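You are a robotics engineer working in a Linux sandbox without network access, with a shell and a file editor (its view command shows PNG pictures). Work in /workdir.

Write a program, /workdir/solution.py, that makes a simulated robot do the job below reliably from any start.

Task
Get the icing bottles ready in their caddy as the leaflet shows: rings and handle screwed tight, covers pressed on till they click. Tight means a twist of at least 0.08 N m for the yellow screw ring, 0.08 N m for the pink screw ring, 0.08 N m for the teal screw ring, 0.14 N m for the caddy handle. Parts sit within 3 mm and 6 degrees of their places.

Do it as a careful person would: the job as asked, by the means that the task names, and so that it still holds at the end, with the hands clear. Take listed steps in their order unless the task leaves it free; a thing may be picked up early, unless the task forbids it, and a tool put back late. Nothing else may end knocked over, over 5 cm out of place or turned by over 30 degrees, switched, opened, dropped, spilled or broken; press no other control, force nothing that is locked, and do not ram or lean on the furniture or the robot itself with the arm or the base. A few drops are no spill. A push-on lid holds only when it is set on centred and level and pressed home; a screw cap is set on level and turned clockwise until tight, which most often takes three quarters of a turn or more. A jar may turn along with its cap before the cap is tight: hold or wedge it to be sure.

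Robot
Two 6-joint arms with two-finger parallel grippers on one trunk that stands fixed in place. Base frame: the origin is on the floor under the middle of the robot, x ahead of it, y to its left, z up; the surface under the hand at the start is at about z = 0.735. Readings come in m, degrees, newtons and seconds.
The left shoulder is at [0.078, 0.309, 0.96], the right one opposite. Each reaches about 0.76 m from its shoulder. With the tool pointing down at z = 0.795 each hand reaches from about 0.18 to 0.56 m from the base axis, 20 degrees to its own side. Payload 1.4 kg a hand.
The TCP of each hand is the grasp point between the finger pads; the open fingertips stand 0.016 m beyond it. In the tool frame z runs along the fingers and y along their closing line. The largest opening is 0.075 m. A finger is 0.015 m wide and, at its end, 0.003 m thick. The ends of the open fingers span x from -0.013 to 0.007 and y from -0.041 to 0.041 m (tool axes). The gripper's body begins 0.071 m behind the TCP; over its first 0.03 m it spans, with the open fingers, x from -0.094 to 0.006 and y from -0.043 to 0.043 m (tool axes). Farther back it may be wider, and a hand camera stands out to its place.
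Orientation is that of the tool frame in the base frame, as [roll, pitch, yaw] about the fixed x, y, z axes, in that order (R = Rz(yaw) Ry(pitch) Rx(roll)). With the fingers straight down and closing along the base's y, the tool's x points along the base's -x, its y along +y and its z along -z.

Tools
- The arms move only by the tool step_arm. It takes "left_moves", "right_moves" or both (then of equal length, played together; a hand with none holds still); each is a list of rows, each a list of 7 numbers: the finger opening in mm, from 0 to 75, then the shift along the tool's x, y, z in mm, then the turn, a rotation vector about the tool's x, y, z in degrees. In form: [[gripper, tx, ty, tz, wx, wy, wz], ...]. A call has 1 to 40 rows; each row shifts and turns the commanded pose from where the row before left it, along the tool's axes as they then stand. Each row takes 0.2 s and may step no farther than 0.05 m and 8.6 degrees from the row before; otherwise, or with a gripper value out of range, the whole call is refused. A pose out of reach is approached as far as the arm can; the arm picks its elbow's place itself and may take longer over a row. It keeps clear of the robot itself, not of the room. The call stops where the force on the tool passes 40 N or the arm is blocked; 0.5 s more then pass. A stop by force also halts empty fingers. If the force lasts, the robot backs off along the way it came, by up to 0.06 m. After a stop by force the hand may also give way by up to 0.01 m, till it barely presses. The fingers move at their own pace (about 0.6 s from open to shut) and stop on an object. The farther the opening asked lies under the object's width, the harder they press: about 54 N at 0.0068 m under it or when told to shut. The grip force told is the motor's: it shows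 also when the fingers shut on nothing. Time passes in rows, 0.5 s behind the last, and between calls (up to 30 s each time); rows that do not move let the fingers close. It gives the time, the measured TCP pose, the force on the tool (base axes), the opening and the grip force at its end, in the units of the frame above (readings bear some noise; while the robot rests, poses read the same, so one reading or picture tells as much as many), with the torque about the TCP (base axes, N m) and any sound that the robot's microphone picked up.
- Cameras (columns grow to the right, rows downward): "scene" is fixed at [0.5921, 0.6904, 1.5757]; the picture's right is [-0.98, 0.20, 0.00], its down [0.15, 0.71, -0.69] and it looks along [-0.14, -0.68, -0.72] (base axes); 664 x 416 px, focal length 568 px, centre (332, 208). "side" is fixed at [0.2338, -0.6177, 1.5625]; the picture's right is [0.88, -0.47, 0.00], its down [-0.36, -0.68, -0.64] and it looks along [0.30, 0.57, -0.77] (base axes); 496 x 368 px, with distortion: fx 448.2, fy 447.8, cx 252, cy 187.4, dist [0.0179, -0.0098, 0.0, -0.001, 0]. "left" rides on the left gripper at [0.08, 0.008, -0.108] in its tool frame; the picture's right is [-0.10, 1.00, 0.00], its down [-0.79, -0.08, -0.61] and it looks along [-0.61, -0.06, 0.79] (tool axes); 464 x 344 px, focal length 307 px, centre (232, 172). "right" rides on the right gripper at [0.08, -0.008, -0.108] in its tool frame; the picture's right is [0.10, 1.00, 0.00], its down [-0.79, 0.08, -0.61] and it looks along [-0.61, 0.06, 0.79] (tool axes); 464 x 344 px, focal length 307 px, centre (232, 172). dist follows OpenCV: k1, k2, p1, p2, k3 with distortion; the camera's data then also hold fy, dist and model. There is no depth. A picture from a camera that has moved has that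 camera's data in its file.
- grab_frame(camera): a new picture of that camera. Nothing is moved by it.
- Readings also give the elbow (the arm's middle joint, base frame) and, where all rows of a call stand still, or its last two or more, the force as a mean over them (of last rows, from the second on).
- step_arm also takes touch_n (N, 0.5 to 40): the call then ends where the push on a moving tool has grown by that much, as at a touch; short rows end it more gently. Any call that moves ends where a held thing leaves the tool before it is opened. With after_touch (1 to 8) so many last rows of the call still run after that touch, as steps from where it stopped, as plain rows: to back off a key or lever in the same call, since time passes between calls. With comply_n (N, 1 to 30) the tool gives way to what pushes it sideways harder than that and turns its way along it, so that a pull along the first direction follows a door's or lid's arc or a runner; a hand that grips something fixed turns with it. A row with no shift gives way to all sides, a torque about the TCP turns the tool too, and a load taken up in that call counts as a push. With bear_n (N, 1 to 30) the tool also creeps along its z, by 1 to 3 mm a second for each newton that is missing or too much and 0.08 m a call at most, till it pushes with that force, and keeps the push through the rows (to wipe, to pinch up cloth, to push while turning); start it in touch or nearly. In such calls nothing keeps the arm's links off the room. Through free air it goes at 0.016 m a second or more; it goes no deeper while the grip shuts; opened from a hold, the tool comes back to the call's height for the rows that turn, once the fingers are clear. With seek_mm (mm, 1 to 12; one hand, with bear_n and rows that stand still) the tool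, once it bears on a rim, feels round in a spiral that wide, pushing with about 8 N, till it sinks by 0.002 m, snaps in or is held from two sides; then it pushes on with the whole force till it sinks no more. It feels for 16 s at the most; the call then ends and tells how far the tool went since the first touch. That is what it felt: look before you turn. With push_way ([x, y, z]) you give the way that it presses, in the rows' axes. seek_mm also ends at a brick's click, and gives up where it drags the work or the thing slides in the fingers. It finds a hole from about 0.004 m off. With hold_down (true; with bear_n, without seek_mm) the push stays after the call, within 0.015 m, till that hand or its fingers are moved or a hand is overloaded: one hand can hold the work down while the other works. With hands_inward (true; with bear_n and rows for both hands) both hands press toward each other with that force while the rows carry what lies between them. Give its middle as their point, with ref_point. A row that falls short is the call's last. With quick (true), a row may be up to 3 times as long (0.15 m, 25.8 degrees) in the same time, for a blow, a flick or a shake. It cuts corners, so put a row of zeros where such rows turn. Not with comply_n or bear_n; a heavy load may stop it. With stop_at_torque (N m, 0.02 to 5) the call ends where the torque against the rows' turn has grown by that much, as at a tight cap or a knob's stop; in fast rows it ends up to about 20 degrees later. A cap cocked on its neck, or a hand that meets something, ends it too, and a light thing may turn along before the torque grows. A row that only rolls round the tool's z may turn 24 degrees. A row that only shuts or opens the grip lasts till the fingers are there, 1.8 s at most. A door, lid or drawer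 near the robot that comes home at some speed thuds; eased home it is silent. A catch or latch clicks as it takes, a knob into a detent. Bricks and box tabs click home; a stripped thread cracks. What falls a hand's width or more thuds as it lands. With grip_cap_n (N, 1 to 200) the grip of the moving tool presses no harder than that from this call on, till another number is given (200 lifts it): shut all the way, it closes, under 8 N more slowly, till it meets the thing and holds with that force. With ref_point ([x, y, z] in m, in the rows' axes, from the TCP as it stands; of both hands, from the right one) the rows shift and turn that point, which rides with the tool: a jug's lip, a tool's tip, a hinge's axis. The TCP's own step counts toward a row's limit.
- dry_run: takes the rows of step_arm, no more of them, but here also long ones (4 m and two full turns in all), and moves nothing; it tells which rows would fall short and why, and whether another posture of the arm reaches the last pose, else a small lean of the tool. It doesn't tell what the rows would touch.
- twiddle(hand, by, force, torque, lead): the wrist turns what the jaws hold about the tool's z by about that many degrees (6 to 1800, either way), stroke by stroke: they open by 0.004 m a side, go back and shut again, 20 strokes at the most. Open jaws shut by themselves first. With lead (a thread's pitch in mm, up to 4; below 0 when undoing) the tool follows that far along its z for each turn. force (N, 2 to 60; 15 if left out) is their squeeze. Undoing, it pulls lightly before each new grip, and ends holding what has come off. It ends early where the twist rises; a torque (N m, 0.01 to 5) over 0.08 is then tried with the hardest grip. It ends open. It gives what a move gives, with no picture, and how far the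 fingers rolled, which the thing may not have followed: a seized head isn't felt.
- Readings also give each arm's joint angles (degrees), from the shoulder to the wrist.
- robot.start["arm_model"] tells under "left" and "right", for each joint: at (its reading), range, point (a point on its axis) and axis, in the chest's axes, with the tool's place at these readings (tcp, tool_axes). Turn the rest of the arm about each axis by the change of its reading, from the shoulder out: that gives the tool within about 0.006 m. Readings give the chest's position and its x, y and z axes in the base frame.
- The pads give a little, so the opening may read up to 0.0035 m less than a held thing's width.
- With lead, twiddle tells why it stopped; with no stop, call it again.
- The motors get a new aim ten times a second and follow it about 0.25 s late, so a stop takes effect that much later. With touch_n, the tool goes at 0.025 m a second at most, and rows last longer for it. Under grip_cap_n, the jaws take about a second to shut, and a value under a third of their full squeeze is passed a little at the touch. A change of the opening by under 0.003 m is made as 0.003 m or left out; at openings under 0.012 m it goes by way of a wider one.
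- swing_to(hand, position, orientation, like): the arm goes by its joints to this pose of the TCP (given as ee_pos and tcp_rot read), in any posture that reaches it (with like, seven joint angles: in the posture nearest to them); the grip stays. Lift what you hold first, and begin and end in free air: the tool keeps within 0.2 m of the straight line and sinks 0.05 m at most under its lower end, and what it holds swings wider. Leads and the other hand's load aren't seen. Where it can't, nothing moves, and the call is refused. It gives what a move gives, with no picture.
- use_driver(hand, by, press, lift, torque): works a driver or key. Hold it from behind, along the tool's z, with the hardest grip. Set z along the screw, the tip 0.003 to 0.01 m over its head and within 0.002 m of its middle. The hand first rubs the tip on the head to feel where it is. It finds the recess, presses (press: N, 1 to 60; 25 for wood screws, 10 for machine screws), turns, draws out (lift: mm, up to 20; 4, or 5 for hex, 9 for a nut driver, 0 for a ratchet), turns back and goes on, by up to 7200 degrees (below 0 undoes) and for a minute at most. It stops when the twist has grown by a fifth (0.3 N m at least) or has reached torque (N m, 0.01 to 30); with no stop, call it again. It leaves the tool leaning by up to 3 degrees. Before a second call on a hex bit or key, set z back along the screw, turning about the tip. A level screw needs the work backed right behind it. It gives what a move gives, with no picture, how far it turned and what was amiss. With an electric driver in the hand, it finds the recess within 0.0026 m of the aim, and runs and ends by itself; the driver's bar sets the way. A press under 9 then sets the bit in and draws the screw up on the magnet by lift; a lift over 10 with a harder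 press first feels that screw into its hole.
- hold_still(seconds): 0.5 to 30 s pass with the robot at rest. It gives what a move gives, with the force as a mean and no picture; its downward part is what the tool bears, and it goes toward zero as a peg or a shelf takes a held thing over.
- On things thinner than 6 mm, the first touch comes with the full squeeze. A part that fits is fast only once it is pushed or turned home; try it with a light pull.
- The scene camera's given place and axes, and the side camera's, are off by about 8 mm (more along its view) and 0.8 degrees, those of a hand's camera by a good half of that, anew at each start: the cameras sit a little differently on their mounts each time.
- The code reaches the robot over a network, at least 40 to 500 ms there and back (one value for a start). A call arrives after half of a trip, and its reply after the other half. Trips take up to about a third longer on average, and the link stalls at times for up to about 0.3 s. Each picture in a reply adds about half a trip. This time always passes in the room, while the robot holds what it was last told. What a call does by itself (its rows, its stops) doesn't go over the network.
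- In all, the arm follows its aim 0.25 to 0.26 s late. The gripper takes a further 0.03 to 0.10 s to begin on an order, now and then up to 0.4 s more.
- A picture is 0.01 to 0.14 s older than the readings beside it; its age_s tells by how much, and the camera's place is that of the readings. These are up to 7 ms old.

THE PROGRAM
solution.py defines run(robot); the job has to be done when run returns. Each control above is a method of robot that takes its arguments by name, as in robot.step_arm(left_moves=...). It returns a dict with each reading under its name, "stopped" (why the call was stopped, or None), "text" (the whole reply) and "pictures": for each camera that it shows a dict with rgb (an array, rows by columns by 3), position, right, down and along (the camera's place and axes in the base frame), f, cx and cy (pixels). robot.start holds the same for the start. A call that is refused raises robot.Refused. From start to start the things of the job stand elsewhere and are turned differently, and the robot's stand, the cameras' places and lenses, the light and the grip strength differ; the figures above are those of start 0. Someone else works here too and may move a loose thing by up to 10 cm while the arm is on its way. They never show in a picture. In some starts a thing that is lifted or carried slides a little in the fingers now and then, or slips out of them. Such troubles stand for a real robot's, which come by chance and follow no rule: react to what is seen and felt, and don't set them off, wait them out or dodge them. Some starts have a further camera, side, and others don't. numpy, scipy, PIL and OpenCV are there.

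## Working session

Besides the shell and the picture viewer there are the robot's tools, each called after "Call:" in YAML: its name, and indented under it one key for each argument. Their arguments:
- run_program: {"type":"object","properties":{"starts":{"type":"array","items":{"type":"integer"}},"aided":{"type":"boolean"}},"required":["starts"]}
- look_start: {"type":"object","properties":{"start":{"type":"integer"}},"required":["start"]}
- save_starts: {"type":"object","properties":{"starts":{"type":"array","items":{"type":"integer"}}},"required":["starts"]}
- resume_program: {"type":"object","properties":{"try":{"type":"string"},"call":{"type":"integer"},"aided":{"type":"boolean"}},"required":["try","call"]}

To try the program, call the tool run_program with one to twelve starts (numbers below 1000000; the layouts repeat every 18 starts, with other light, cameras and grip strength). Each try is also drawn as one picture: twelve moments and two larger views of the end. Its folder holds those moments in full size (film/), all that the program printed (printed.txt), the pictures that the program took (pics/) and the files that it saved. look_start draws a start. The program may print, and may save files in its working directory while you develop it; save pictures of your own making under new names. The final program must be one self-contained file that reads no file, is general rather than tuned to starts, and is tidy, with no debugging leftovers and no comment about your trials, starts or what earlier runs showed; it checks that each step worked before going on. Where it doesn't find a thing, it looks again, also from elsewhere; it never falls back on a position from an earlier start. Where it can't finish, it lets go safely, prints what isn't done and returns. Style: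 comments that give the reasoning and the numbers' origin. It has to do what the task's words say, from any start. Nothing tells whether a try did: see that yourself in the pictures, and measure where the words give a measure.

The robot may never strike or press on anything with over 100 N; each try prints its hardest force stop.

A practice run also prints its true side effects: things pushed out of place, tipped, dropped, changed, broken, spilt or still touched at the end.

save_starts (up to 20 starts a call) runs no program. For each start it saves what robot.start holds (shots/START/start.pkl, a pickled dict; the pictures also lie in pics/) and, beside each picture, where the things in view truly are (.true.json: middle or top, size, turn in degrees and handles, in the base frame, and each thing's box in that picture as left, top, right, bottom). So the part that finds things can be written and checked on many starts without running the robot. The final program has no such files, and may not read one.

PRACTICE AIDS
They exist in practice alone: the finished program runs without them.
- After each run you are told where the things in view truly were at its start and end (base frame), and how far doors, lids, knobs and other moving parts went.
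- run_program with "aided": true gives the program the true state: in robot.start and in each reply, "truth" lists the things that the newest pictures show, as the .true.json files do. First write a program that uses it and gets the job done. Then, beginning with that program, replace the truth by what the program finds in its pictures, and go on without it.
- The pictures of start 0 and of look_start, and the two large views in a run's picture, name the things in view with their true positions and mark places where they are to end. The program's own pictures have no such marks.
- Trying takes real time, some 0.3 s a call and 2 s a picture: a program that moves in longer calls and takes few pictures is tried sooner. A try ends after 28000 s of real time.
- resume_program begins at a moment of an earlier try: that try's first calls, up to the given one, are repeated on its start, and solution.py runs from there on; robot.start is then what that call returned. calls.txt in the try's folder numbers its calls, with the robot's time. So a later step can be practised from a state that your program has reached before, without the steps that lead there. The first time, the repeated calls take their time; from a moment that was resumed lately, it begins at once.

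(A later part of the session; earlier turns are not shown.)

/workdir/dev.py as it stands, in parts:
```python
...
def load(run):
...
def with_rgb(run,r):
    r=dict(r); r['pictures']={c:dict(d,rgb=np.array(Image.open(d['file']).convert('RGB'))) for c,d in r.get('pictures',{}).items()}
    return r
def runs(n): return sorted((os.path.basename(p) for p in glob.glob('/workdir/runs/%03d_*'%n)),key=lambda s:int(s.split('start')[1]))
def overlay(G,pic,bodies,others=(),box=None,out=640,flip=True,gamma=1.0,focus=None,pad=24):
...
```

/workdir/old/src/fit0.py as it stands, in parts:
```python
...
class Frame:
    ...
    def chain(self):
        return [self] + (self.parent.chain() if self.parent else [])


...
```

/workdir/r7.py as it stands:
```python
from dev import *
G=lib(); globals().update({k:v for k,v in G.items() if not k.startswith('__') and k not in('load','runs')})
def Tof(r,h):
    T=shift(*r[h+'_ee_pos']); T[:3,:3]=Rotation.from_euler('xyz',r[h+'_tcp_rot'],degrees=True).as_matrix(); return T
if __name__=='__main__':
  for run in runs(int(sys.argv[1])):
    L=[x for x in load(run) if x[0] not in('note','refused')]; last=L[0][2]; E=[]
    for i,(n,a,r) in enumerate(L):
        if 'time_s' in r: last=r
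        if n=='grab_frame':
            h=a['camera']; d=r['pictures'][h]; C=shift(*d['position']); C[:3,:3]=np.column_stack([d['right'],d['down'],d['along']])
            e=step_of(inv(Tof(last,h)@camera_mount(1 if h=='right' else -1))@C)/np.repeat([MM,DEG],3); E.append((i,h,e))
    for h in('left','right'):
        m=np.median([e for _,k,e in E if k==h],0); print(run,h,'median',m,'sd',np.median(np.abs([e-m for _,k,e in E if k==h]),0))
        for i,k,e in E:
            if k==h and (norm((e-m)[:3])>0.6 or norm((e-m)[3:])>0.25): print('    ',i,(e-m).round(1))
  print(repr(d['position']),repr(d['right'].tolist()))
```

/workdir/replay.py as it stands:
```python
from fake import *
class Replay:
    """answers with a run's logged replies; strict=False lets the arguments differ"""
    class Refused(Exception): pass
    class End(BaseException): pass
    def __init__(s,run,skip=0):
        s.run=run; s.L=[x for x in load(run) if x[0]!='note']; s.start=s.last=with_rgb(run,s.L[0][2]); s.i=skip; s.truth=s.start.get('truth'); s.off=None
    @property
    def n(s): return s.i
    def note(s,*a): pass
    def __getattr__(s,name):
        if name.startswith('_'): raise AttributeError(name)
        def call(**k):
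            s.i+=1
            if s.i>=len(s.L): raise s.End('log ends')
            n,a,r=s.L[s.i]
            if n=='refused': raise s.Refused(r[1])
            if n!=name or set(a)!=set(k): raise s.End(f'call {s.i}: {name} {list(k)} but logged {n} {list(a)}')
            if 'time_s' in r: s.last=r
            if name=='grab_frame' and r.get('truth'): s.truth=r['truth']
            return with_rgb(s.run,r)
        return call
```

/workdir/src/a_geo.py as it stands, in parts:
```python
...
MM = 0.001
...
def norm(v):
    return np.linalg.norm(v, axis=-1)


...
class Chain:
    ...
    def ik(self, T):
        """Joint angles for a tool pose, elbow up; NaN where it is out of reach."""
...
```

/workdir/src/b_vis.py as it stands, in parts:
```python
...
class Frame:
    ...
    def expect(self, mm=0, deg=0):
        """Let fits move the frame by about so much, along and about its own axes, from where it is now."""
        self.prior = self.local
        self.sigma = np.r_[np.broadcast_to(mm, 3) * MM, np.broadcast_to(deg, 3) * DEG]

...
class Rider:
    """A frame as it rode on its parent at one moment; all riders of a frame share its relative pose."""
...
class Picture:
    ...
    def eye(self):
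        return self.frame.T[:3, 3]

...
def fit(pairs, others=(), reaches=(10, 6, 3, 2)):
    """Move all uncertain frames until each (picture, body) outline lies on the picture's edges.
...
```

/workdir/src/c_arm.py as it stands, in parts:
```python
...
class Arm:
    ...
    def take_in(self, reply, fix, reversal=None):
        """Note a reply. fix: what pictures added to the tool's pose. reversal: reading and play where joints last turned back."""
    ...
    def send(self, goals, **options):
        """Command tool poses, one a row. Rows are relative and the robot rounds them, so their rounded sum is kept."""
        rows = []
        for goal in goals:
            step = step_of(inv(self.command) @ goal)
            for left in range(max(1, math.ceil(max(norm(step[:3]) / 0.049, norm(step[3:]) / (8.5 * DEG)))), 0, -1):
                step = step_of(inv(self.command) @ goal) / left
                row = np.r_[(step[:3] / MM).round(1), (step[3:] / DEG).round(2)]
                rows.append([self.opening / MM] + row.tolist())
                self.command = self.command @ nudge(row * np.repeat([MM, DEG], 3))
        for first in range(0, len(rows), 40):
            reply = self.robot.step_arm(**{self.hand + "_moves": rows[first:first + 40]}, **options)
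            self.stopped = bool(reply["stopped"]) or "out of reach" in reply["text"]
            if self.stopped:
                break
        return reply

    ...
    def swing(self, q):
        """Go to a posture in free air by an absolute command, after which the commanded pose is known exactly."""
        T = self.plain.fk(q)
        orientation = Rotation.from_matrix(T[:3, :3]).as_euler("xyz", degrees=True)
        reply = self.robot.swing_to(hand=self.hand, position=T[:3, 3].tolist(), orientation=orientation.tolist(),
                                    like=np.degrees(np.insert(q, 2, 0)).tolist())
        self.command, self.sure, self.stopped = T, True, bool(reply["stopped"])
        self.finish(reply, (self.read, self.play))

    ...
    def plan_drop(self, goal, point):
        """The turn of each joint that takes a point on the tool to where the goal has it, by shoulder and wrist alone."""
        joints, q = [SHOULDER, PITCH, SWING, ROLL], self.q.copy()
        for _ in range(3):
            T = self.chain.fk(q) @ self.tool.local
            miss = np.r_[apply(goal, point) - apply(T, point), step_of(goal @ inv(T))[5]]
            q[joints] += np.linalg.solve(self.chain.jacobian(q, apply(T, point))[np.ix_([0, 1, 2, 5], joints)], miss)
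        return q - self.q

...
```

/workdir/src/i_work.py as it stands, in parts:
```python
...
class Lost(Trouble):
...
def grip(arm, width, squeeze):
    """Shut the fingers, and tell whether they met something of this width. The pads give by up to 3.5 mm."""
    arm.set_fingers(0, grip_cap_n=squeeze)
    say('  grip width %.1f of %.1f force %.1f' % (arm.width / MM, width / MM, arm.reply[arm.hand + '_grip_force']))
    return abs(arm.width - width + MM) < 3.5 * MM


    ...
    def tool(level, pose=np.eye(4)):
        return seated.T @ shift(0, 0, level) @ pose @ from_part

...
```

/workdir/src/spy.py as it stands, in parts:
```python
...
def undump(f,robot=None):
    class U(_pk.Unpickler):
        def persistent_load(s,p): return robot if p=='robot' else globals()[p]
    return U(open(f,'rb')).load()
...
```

```bash
cd /workdir; cat > r8.py <<'E'
from r7 import *
for run,i,h in (('013_start0',114,'left'),('013_start5',260,'left'),('013_start5',478,'right')):
    L=[x for x in load(run) if x[0] not in('note','refused')]
    while h+'_moves' not in L[i][1]: i-=1
    rows=np.array(L[i][1][h+'_moves']); print(run,i,len(rows),'rows; dt',L[i][2]['time_s']-[x for x in L[:i] if 'time_s' in x[2]][-1][2]['time_s'])
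    print(norm(rows[:,1:4]).round(0),norm(rows[:,4:]).round(1))
    j=next(k for k in range(i+1,i+9) if 'time_s' in L[k][2])
    print(L[i][2][h+'_joint angles'],L[j][2][h+'_joint angles'],L[j][1].keys(),L[i][2][h+'_contact_force'])
E
python3 r8.py
```

```text
013_start0 114 21 rows; dt 4.699999999999989
[27. 26. 39. 39. 39. 39. 39. 39. 39. 39. 39. 39. 39. 39. 39. 21.  9.  4.  2. 11.  0.] [5.4 4.3 6.3 6.2 6.1 6.  6.  5.9 5.8 5.8 5.7 5.7 5.6 5.6 5.6 3.  1.3 0.6 0.3 1.3 0. ]
[18.1, 68.9, 0.0, 27.2, 49.6, 71.1, -28.6] [18.1, 69.9, 0.0, 26.8, 50.2, 71.1, -28.6] dict_keys(['left_moves']) [-2.2, 0.8, -0.4]
013_start5 260 9 rows; dt 2.699999999999932
[ 5. 13. 11.  8.  8.  1.  1.  9.  0.] [2.2 0.  0.  0.9 0.8 0.  0.  1.4 0. ]
[10.6, 64.0, 0.0, 25.1, 84.6, 76.8, 103.0] [-29.7, 3.4, 0.0, 91.0, 84.6, 90.0, -0.8] dict_keys(['left_moves']) [1.7, -1.1, 1.1]
013_start5 478 22 rows; dt 5.600000000000023
[17.  3.  5.  5.  5.  5.  5.  6.  6.  7.  8.  8.  9.  9. 10. 11.  6.  3.  1.  0.  8.  0.] [5.2 4.7 7.1 7.1 7.1 7.1 7.1 7.1 7.1 7.1 7.1 7.1 7.1 7.1 7.1 7.1 3.8 1.7 0.7 0.3 2.1 0. ]
[23.5, 62.3, 0.0, 30.9, 77.0, 50.4, 102.2] [28.9, 32.8, 0.0, 84.1, 49.9, 51.2, 109.3] dict_keys(['right_moves']) [0.0, 0.7, -0.2]
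```

```bash
cd /workdir; cat > r8.py <<'E'
from replay import *
G=lib('spy'); globals().update({k:v for k,v in G.items() if not k.startswith('__') and k not in('load','runs')})
run='013_start0'; L=[x for x in load(run) if x[0] not in('note','refused')]
room=undump(glob.glob(f'/workdir/runs/{run}/ck00*')[0]); a=room.arms[0]
a.take_in(L[114][2],np.eye(4)); d=with_rgb(run,L[115][2])['pictures']['left']
pic=Picture(d,Rider(a.camera,a.tool),[a.tool],a.gain); a.tool.expect(10,3)
parts=[p for p in room.parts if p.name in('pink bottle','caddy','yellow ring')]
for p in parts: p.parent.expect(0.5,0)
T0=a.T; s=fit([(pic,p) for p in parts],room.parts,(60,40,30,20,12,8,5,3,2)); print([x.mean() for x in s]); print((a.T-T0)[:3,3]/MM, np.degrees(a.chain.ik(a.T)-a.q))
cv2.imwrite('tmp/a.png',overlay(G,pic,parts,room.parts,out=600)[...,::-1])
E
python3 r8.py
```

```text
[np.float64(0.20940847084391884), np.float64(0.05721511915783757), np.float64(0.3025210518036116)]
[-14.1  -1.5   4.6] [1.8 nan nan nan 4.6 0.6]
```

View /workdir/tmp/a.png

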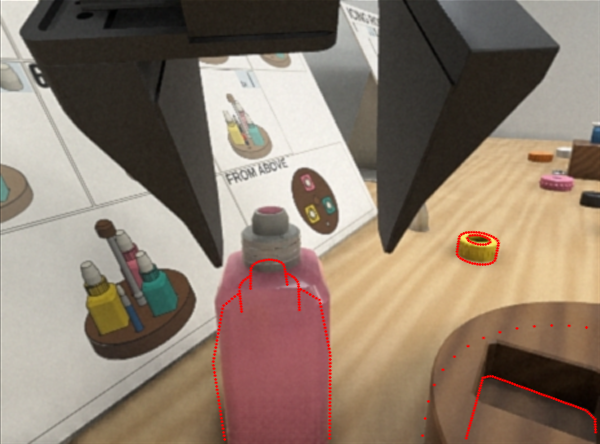

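```bash
cd /workdir; cat > r8.py <<'E'
from r7 import *
R=[]
for run in runs(13)+runs(12)+runs(11):
    L=[x for x in load(run) if x[0] in('step_arm','swing_to')]
    for (n,a,r),(n2,a2,r2) in zip(L,L[1:]):
        for h in('left','right'):
            if h+'_moves' in a and n2=='step_arm' and np.abs(np.array(a2.get(h+'_moves',[[0]*7]))[:,1:]).max()<0.25 and 'grip_cap_n' not in a2:
                rows=np.array(a[h+'_moves'])
                if np.abs(rows[:,1:]).max()<0.3: continue
                dq=np.subtract(r2[h+'_joint angles'],r[h+'_joint angles'])
                R.append((norm(np.subtract(r2[h+'_ee_pos'],r[h+'_ee_pos']))/MM,r[h+'_joint angles'][1],r[h+'_joint angles'][3],norm(rows[-7:-2,1:4]).max(),len(rows),*dq[[0,1,3,4,5]],int(run[:3]),r['n']))
R=np.array(R); print(len(R))
for lo,hi in((-90,20),(20,40),(40,55),(55,90)):
    for v in((0,15),(15,60)):
        m=(R[:,1]>=lo)&(R[:,1]<hi)&(R[:,3]>=v[0])&(R[:,3]<v[1])
        if m.any(): print('shoulder',lo,hi,'speed',v,m.sum(),np.percentile(R[m,0],[50,90,99,100]).round(1))
np.set_printoptions(precision=1); print(R[np.argsort(-R[:,0])[:10]])
E
python3 r8.py
```

```text
590
shoulder -90 20 speed (0, 15) 25 [0.1 0.3 0.3 0.3]
shoulder -90 20 speed (15, 60) 134 [0.1 0.3 0.5 0.7]
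shoulder 20 40 speed (0, 15) 43 [0.1 0.4 1.3 1.7]
shoulder 20 40 speed (15, 60) 158 [0.2 0.5 1.3 2.5]
shoulder 40 55 speed (0, 15) 37 [0.3 1.1 4.5 5.1]
shoulder 40 55 speed (15, 60) 140 [0.2 0.9 3.9 9.2]
shoulder 55 90 speed (0, 15) 15 [0.3 0.5 0.9 0.9]
shoulder 55 90 speed (15, 60) 38 [ 0.3  2.8  8.1 10.1]
[[ 10.1  68.9  27.2  38.7  21.    0.    1.   -0.4   0.6   0.   13.  114. ]
 [  9.2  44.7  46.2  21.7  11.    0.   -0.1   1.9  -0.9  -0.1  13.  120. ]
 [  5.1  40.3 123.2  13.3   7.    0.    0.    0.   -0.8  -1.4  13.  472. ]
 [  4.7  56.2  43.4  38.2  11.    0.    0.1  -1.2   0.4   0.   13.   20. ]
 [  4.3  44.2  72.2  24.9   4.    0.   -0.1   0.6  -0.2  -0.3  12.  300. ]
 [  3.5  50.6  44.3  14.3   6.    0.2  -0.1  -0.4   0.    0.1  12.  108. ]
 [  3.3  51.2  43.1  40.9  12.    0.    0.    0.6   0.    0.   11.   60. ]
 [  3.2  44.7  46.2  21.8  13.    0.1   0.    0.6   0.    0.   13.  551. ]
 [  3.   59.5  52.9  41.6   4.    0.1   0.    0.4  -0.2   0.1  12.  161. ]
 [  2.9  56.1  71.6  38.6  16.    0.    0.    0.3   0.    0.1  13.  378. ]]
```

```bash
cd /workdir; ls; wc -l src/*.py; cat mk.sh
```

```text
__pycache__
a1.py
a2.py
a3.py
a4.py
a5.py
a6.py
a7.py
a8.py
crop.py
dev.py
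fake.py
mk.sh
mont.py
old
p0.py
p1.py
p2.py
p3.py
p4.py
p5.py
p6.py
p7.py
p8.py
p9.py
pics
plot.py
r1.py
r2.py
r3.py
r4.py
r5.py
r6.py
r7.py
r8.py
replay.py
runs
shots
solution.py
src
start0
t1.py
tmp
truths.py
zoom.py
   149 src/a_geo.py
   361 src/b_vis.py
   258 src/c_arm.py
   155 src/d_room.py
   111 src/e_parts.py
    85 src/exp3.py
    18 src/exp4.py
    10 src/exp5.py
    38 src/exp6.py
    59 src/exp7.py
    90 src/f_find.py
   190 src/g_survey.py
   178 src/h_plan.py
   303 src/i_work.py
    61 src/spy.py
  2066 total
#!/bin/sh
# mk.sh [dev files...]: builds solution.py
cd /workdir; cat src/[a-z]_*.py > solution.py; for f in "$@"; do cat src/$f.py >> solution.py; done; python3 -m py_compile solution.py && wc -l solution.py
```

```bash
cd /workdir; cat src/a_geo.py src/c_arm.py
```

```text
import math
from contextlib import contextmanager

import cv2
import numpy as np
from scipy.spatial import ConvexHull
from scipy.spatial.transform import Rotation

MM = 0.001
DEG = math.pi / 180
TABLE_Z = 0.735
UP = np.array([0.0, 0.0, 1.0])
X, Y, Z = 0, 1, 2


# ---------------------------------------------------------------- poses (4x4, also in stacks)

def unit(v):
    return np.asarray(v, float) / np.linalg.norm(v, axis=-1, keepdims=True)


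def norm(v):
    return np.linalg.norm(v, axis=-1)


def wrap(angle, period=2 * math.pi):
    return (angle + period / 2) % period - period / 2


def shift(x=0, y=0, z=0):
    T = np.zeros(np.broadcast(x, y, z).shape + (4, 4)) + np.eye(4)
    T[..., X, 3], T[..., Y, 3], T[..., Z, 3] = x, y, z
    return T


def turn(axis, angle):
    T = np.zeros(np.shape(angle) + (4, 4)) + np.eye(4)
    i, j = (axis + 1) % 3, (axis + 2) % 3
    T[..., i, i] = T[..., j, j] = np.cos(angle)
    T[..., j, i] = np.sin(angle)
    T[..., i, j] = -T[..., j, i]
    return T


def nudge(step):
    """The pose for a shift and a rotation vector."""
    T = shift(*step[:3])
    T[:3, :3] = cv2.Rodrigues(np.asarray(step[3:], float))[0]
    return T


def step_of(T):
    """The shift and the rotation vector of a pose."""
    return np.concatenate([T[..., :3, 3], Rotation.from_matrix(T[..., :3, :3]).as_rotvec()], -1)


def inv(T):
    return np.linalg.inv(T)


def apply(T, points):
    origin = T[..., :3, 3] if np.ndim(points) == 1 else T[..., None, :3, 3]
    return np.asarray(points) @ T[..., :3, :3].swapaxes(-1, -2) + origin


def grid(*axes):
    """Every combination of the given values, as one flat array per axis."""
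    return [a.ravel() for a in np.meshgrid(*axes, indexing="ij")]


def bearing(v):
    return np.arctan2(v[..., Y], v[..., X])


TOOL_DOWN = turn(Y, math.pi)


def leaning(heading, lean):
    """The tool with its closing line level and its fingers leaning from straight down toward heading."""
    return turn(Z, heading) @ turn(Y, -np.asarray(lean)) @ TOOL_DOWN


# ---------------------------------------------------------------- the arms' kinematics

# Link sizes and joint ranges as robot.start["arm_model"] gives them.
UPPER, FORE, FORE_BEND = 0.264, math.hypot(0.245, 0.06), math.atan2(0.06, 0.245)
LOW = np.radians([-148, -88, 2, -88, 2, -118])
HIGH = np.radians([173, 118, 175, 88, 178, 118])
TURRET, SHOULDER, ELBOW, PITCH, SWING, ROLL = range(6)


class Chain:
    """An arm's six joints. side is 1 for the right arm and -1 for the left."""

    def __init__(self, side):
        self.side, self.base, self.zero = side, shift(0.06, -0.3 * side, 0.96), np.zeros(6)
        self.tcp = np.array([-0.044, 0, -0.1663])

    def links(self, q):
        """The frames after each joint, and last the tool's."""
        s, q = self.side, q + self.zero
        frames = [self.base @ turn(Z, s * q[..., 0])]
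        for link in (shift(0.02) @ turn(Y, q[..., 1]),
                     shift(0, 0, UPPER) @ turn(Y, q[..., 2] - math.pi / 2),
                     shift(0.245, 0, 0.06) @ turn(Y, q[..., 3] - math.pi / 2),
                     shift(0, 0, -0.074) @ turn(X, -s * (q[..., 4] - math.pi / 2)),
                     turn(Z, -s * q[..., 5]),
                     shift(*self.tcp) @ TOOL_DOWN):
            frames.append(frames[-1] @ link)
        return frames

    def fk(self, q):
        return self.links(q)[-1]

    def ik(self, T):
        """Joint angles for a tool pose, elbow up; NaN where it is out of reach."""
        T = inv(self.base) @ T
        w = apply(T, self.tcp)
        azimuth = bearing(w)
        M = turn(Z, -azimuth) @ T @ TOOL_DOWN
        pitch = np.arctan2(M[..., 0, 2], M[..., 2, 2])
        swing = -np.arcsin(np.clip(M[..., 1, 2], -1, 1))
        roll = np.arctan2(M[..., 1, 0], M[..., 1, 1])
        out, up = norm(w[..., :2]) - 0.02 + 0.074 * np.sin(pitch), w[..., Z] + 0.074 * np.cos(pitch)
        c = (out ** 2 + up ** 2 - UPPER ** 2 - FORE ** 2) / (2 * UPPER * FORE)
        bend = np.arccos(np.where(np.abs(c) <= 1, c, np.nan))
        shoulder = np.arctan2(out, up) - np.arctan2(FORE * np.sin(bend), UPPER + FORE * np.cos(bend))
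        elbow, s = bend + FORE_BEND, self.side
        q = [s * azimuth, shoulder, elbow, math.pi + pitch - shoulder - elbow, math.pi / 2 - s * swing, -s * roll]
        return np.stack(q, -1) - self.zero

    def twists(self, q):
        """Motion of the tool per radian of each joint: rows 0-2 the shift at the origin, rows 3-5 the turn."""
        frames, s = self.links(q), self.side
        axes = np.array([k * f[:3, i] for f, i, k in zip(frames, (Z, Y, Y, Y, X, Z), (s, 1, 1, 1, -s, -s))])
        return np.vstack([np.cross([f[:3, 3] for f in frames[:6]], axes).T, axes.T])

    def jacobian(self, q, point):
        """Shift of a point that rides on the tool (rows 0-2) and turn (rows 3-5), per radian of each joint."""
        twists = self.twists(q)
        return np.vstack([twists[:3] + np.cross(twists[3:].T, point).T, twists[3:]])


def joint_room(q):
    """How far the nearest joint is from its limit, or the elbow from straight (rad); below 0 if out of reach."""
    room = np.minimum(np.minimum(q - LOW, HIGH - q).min(-1), (q[..., ELBOW] - FORE_BEND - 8 * DEG) / 2)
    return np.nan_to_num(room, nan=-1.0)


# ---------------------------------------------------------------- the hand

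FULL_OPENING = 75 * MM
# A finger's outline as (x, thickness, z) in the tool's axes, mm, measured in the hand cameras' pictures.
FINGER_EDGE = [(-56.2, 2.7, -40), (-39.4, 1.55, -22), (-18, 0.1, 1.9), (-4.85, 0, 15.9), (6, 0, 16), (6, 2.8, 16),
               (6.1, 7.55, -11), (6.3, 23.25, -49)]
FINGER_TIP = [(x, t, z) for xs, thick, z in (((-5, 6), 2.8, 16), ((-29.5, 6), 7.6, -11)) for x in xs for t in (0, thick)]
FINGER_ROOT = FINGER_TIP[4:] + [(6.3, 23.5, -49), (-66, 2, -49)] + [(x, t, -72) for x in (-94, 6.3) for t in (0, 23.5)]
PALM = Piece([(x, y, z) for x in (-94, 7) for y in (-48, 48) for z in (-61, -100)], None)


def hand_shape(opening):
    shape = [PALM]
    for s in (1, -1):
        edge, tip, root = ((np.array(points) + (0, opening / MM / 2, 0)) * (1, s, 1)
                           for points in (FINGER_EDGE[::s], FINGER_TIP, FINGER_ROOT))
        shape += [Piece(edge, "dark", line=True), Piece(tip, None), Piece(root, None)]
    return shape


def camera_mount(side):
    along = unit([-0.6093, 0.0595 * side, 0.7907])
    right = unit(np.cross(along, UP))
    T = shift(0.08, -0.008 * side, -0.108)
    T[:3, :3] = np.column_stack([right, np.cross(along, right), along])
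    return T


# For keeping clear of things the hand is a set of balls (x, y, z, radius). A finger is filled row by row:
# (z, x of its back edge, thickness). The palm, wrist and camera are drawn a few mm larger than they are.
FINGER_BALLS = MM * np.array([
    (x, thick / 2, z, thick / 2)
    for z, back, thick in ((14.6, -5, 2.8), (9, -11.5, 4), (2, -18, 5.2), (-5, -24, 6.4), (-12, -30, 8), (-22, -39, 12),
                           (-35, -51, 17.5), (-49, -68, 23))
    for x in np.linspace(6 - thick / 2, back + thick / 2, math.ceil((6 - back - thick) / max(8.2, 1.2 * thick)) + 1)])
BODY_BALLS = MM * np.array(
    [(x, y, -81, 23) for x in (-74, -44, -14) for y in (-28, 0, 28)]
    + [(x, y, z, 12) for x in (-84, -4) for y in (-38, 38) for z in (-71, -90)]
    + [(-44, 0, z, 36) for z in (-120, -155, -190)]
    + [(x, 0, -120, 14) for x in (10, 35, 60)] + [(87, y, -117, 14) for y in (-7, 7)])


def finger_balls(opening):
    return np.vstack([(FINGER_BALLS + (0, opening / 2, 0, 0)) * (1, s, 1, 1) for s in (1, -1)])


def carried(T, balls):
    points = apply(T, balls[:, :3])
    return np.concatenate([points, np.broadcast_to(balls[:, 3:], points.shape[:-1] + (1,))], -1)


def arm_balls(chain, q):
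    """Balls that cover the arm from the elbow to the palm."""
    frames = chain.links(q)
    forearm = np.array([(x, 0, 0.06, 0.045) for x in (0.02, 0.08, 0.135, 0.19, 0.245)])
    wrist = np.array([(0, 0, -0.04, 0.04), (0, 0, -0.074, 0.04)])
    return np.concatenate([carried(frames[2], forearm), carried(frames[3], wrist), carried(frames[6], BODY_BALLS)], -2)


# ---------------------------------------------------------------- moving one arm

# Friction lets each joint rest anywhere within a band about its command, and a moving joint trails at the band's edge.
# The band's middle and half width, from commands set against readings: a constant part, and a part per N m of load.
BAND_MIDDLE = np.radians([(0, -0.16, -0.12, -0.05, 0, 0), (0, -0.014, 0, 0.16, 0, 0)])
BAND = np.radians([(0.45, 0.51, 1.12, 1.13, 1.05, 0.84), (0, 0.128, 0, 0.29, 0, 0)])
STIFFNESS = np.array([80.0, 80, 80, 10, 10, 10])
# Behind the motor, whose angle is read, each link has some play and sags under its weight (rad per N m).
PLAY = np.radians([0.185, 0.08, 0.015, 0.04, 0.135, 0.08])
SAG = np.radians([0, 0.066, 0.083, 0.344, 0.14, 0])
LINK_WEIGHTS = ((1, 13.7, (0, 0, 0.13)), (2, 9.8, (0.12, 0, 0.05)), (3, 4.4, (0, 0, -0.05)), (4, 3.9, (0, 0, -0.01)),
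                (5, 5.9, (-0.005, 0, -0.08)))
ROW_SHIFT, ROW_TURN = 45 * MM, 8.2 * DEG


def weight_torques(chain, q):
    frames, twists = chain.links(q), chain.twists(q)
    torque = np.zeros(6)
    for k, weight, centre in LINK_WEIGHTS:
        torque[:k + 1] += (twists.T @ np.r_[-UP, np.cross(apply(frames[k], centre), -UP)])[:k + 1] * weight
    return torque


def paced(chain, path, speed=1.0):
    """One posture a row along a path, starting gently and ending slowly so that no joint coasts past its aim."""
    steps = step_of(inv(chain.fk(path[:-1])) @ chain.fk(path[1:]))
    rows = np.max([norm(steps[:, :3]) / ROW_SHIFT, norm(steps[:, 3:]) / ROW_TURN,
                   np.abs(np.diff(path, axis=0)).max(1) / (10 * DEG)], 0)
    run = np.r_[0, np.cumsum(rows + 1e-9)]
    for n in range(1, 400):
        k = np.arange(n)
        strides = np.minimum(0.9 * speed, np.minimum(0.3 * 2.0 ** np.minimum(k, 9), 0.04 * 2.3 ** np.minimum(k[::-1], 9)))
        if strides.sum() >= run[-1]:
            break
    at = np.cumsum(strides) / strides.sum() * run[-1]
    return np.column_stack([np.interp(at, run, joint) for joint in path.T])


class Arm:
    """One arm, steered joint by joint. q and T are the posture and the tool's pose as they truly are, not as read."""

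    def __init__(self, robot, hand, side):
        self.robot, self.hand, self.side = robot, hand, side
        self.chain, self.plain = TrueChain(side), Chain(side)
        self.camera, self.gain = Frame(camera_mount(side), mm=(3, 3, 6), deg=0.4), np.ones(3)
        self.play, self.more_lag = np.zeros(6), np.zeros((2, 6))
        self.opening, self.load, self.sure = FULL_OPENING, None, False
        self.take_in(robot.start, np.eye(4))
        self.command = self.plain.fk(self.read)

    def take_in(self, reply, fix, reversal=None):
        """Note a reply. fix: what pictures added to the tool's pose. reversal: reading and play where joints last turned back."""
        self.reply, self.width = reply, reply[self.hand + "_width"]
        T = shift(*reply[self.hand + "_ee_pos"])
        T[:3, :3] = Rotation.from_euler("xyz", reply[self.hand + "_tcp_rot"], degrees=True).as_matrix()
        self.read = self.plain.ik(T)
        if reversal is not None:
            self.play = np.clip(reversal[1] - (self.read - reversal[0]), -PLAY, PLAY)
        self.q = self.read + self.play + SAG * weight_torques(self.plain, self.read)
        self.tool = Frame(fix, Posture(self.chain, self.q), hand_shape(self.width), mm=1.0, deg=0.15)
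        if self.load:
            self.load.parent.parent = self.tool

    @property
    def T(self):
        return self.tool.T

    @property
    def in_hand(self):
        return self.load.parent.local @ self.load.local

    @property
    def force(self):
        return np.array(self.reply[self.hand + "_contact_force"])

    def send(self, goals, **options):
        """Command tool poses, one a row. Rows are relative and the robot rounds them, so their rounded sum is kept."""
        rows = []
        for goal in goals:
            step = step_of(inv(self.command) @ goal)
            for left in range(max(1, math.ceil(max(norm(step[:3]) / 0.049, norm(step[3:]) / (8.5 * DEG)))), 0, -1):
                step = step_of(inv(self.command) @ goal) / left
                row = np.r_[(step[:3] / MM).round(1), (step[3:] / DEG).round(2)]
                rows.append([self.opening / MM] + row.tolist())
                self.command = self.command @ nudge(row * np.repeat([MM, DEG], 3))
        for first in range(0, len(rows), 40):
            reply = self.robot.step_arm(**{self.hand + "_moves": rows[first:first + 40]}, **options)
            self.stopped = bool(reply["stopped"]) or "out of reach" in reply["text"]
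            if self.stopped:
                break
        return reply

    def finish(self, reply, reversal):
        self.take_in(reply, self.tool.local, reversal)
        if self.stopped:
            # The robot has moved the command to about where the tool is; the next swing makes it exact again.
            self.command, self.sure = self.plain.fk(self.read), False

    def drive(self, postures, bear=0.0, learn=False, **options):
        """Go through postures, one a row, each joint commanded ahead by its lag. Returns whether nothing stopped it.

        bear is a downward force (N), for all rows or for each. With learn, what each joint ends short by is added to its lag.
        """
        q, read, play, way = self.q, self.read, self.play, np.zeros(6)
        reversal, commands = np.array([read, play]), []
        point = apply(inv(self.T), self.load.middle) if self.load else np.zeros(3)
        lifts = (self.load.weight if self.load else 0) - np.broadcast_to(bear, len(postures))
        for goal, lift in zip(postures, lifts):
            # Starting or reversing a joint costs more error than a thirtieth of a degree gains.
            asked = ((goal - q) * way > 0) | (np.abs(goal - q) > 0.03 * DEG)
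            new_way = np.where(asked, np.sign(goal - q), way)
            reversal = np.where(new_way != way, [read, play], reversal)
            way, q, play = new_way, np.where(asked, goal, q), np.where(asked, -PLAY * new_way, play)
            torque = weight_torques(self.plain, q)
            read = q - SAG * torque - play
            middle = read + BAND_MIDDLE[0] + BAND_MIDDLE[1] * torque
            middle += lift * self.plain.jacobian(q, apply(self.plain.fk(q), point))[Z] / STIFFNESS
            lag = way * (BAND[0] + BAND[1] * np.abs(torque)) + ((way < 0) * self.more_lag[0] + (way > 0) * self.more_lag[1])
            commands.append(middle + lag)
        # Left at the edge of its band a joint slips on by fits, so the command ends well inside it.
        commands = np.clip(commands + [middle + 0.3 * lag] * 2, LOW + DEG, HIGH - DEG)
        commands[:, ELBOW] = np.maximum(commands[:, ELBOW], FORE_BEND + 3 * DEG)
        self.finish(self.send(self.plain.fk(commands), **options), reversal)
        if learn and not self.stopped:
            self.more_lag += np.clip(read - self.read, -0.6 * DEG, 0.6 * DEG) * np.array([way < 0, way > 0])
        return not self.stopped

    def swing(self, q):
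        """Go to a posture in free air by an absolute command, after which the commanded pose is known exactly."""
        T = self.plain.fk(q)
        orientation = Rotation.from_matrix(T[:3, :3]).as_euler("xyz", degrees=True)
        reply = self.robot.swing_to(hand=self.hand, position=T[:3, 3].tolist(), orientation=orientation.tolist(),
                                    like=np.degrees(np.insert(q, 2, 0)).tolist())
        self.command, self.sure, self.stopped = T, True, bool(reply["stopped"])
        self.finish(reply, (self.read, self.play))

    def joints_for(self, T):
        return self.chain.ik(T @ inv(self.tool.local))

    def go(self, poses, speed, **options):
        """Take the tool straight from pose to pose, or as far as the arm reaches."""
        path = [self.T]
        for T in np.reshape(poses, (-1, 4, 4)):
            step = step_of(inv(path[-1]) @ T)
            n = math.ceil(max(norm(step[:3]) / (10 * MM), norm(step[3:]) / (3 * DEG), 1))
            path += [path[-1] @ nudge(step * k / n) for k in range(1, n + 1)]
        path = self.joints_for(np.array(path))
        path = path[np.cumsum(np.isnan(path).any(1)) == 0]
        return len(path) > 1 and self.drive(paced(self.chain, path, speed), **options)

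    def press(self, force):
        """Bear down on what is held, gradually, and ease off again."""
        ramp_up = np.linspace(0, force, 2 + math.ceil(force / 4))[1:]
        forces = np.r_[ramp_up, force, force, ramp_up[::-1], 0]
        return self.drive([self.q] * len(forces), forces)

    def plan_drop(self, goal, point):
        """The turn of each joint that takes a point on the tool to where the goal has it, by shoulder and wrist alone."""
        joints, q = [SHOULDER, PITCH, SWING, ROLL], self.q.copy()
        for _ in range(3):
            T = self.chain.fk(q) @ self.tool.local
            miss = np.r_[apply(goal, point) - apply(T, point), step_of(goal @ inv(T))[5]]
            q[joints] += np.linalg.solve(self.chain.jacobian(q, apply(T, point))[np.ix_([0, 1, 2, 5], joints)], miss)
        return q - self.q

    def line_up(self, goal, point, tolerance):
        """Set the wrist so that lowering the shoulder alone will take a point on the tool to its goal.

        The big joints move in jumps worth some millimetres. The wrist's land within 0.1 degree after a short run-up.
        """
        way = np.zeros(6)
        for _ in range(6):
            change = self.plan_drop(goal, point) * (np.arange(6) >= PITCH)
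            lever = norm(self.chain.jacobian(self.q, apply(self.T, point))[:2].T)
            change *= np.abs(change) * np.maximum(lever, 0.04) > tolerance
            if not change.any():
                return True
            way = np.where(way == 0, np.sign(change), way)
            back = np.where(change == 0, 0, way * np.minimum(way * change - DEG, 0))
            run_up = [back / 2, back, back] * bool(back.any())
            ease = [back + (change - back) * k for k in (0.04, 0.4, 0.75, 0.92, 1)]
            if not self.drive(self.q + np.array(run_up + ease), learn=True):
                break
        return False

    def drop(self, goal, point, **options):
        """Lower the shoulder alone until the point is level with its goal."""
        change = self.plan_drop(goal, point) * (np.arange(6) == SHOULDER)
        return self.drive(paced(self.chain, self.q + np.array([0 * change, change]), 0.1), **options)

    def set_fingers(self, opening, **options):
        self.opening = opening
        self.finish(self.send([self.command] * 3, **options), (self.read, self.play))

    def snap(self):
        data = self.robot.grab_frame(camera=self.hand)["pictures"][self.hand]
        return Picture(data, Rider(self.camera, self.tool), [self.tool], self.gain)
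```

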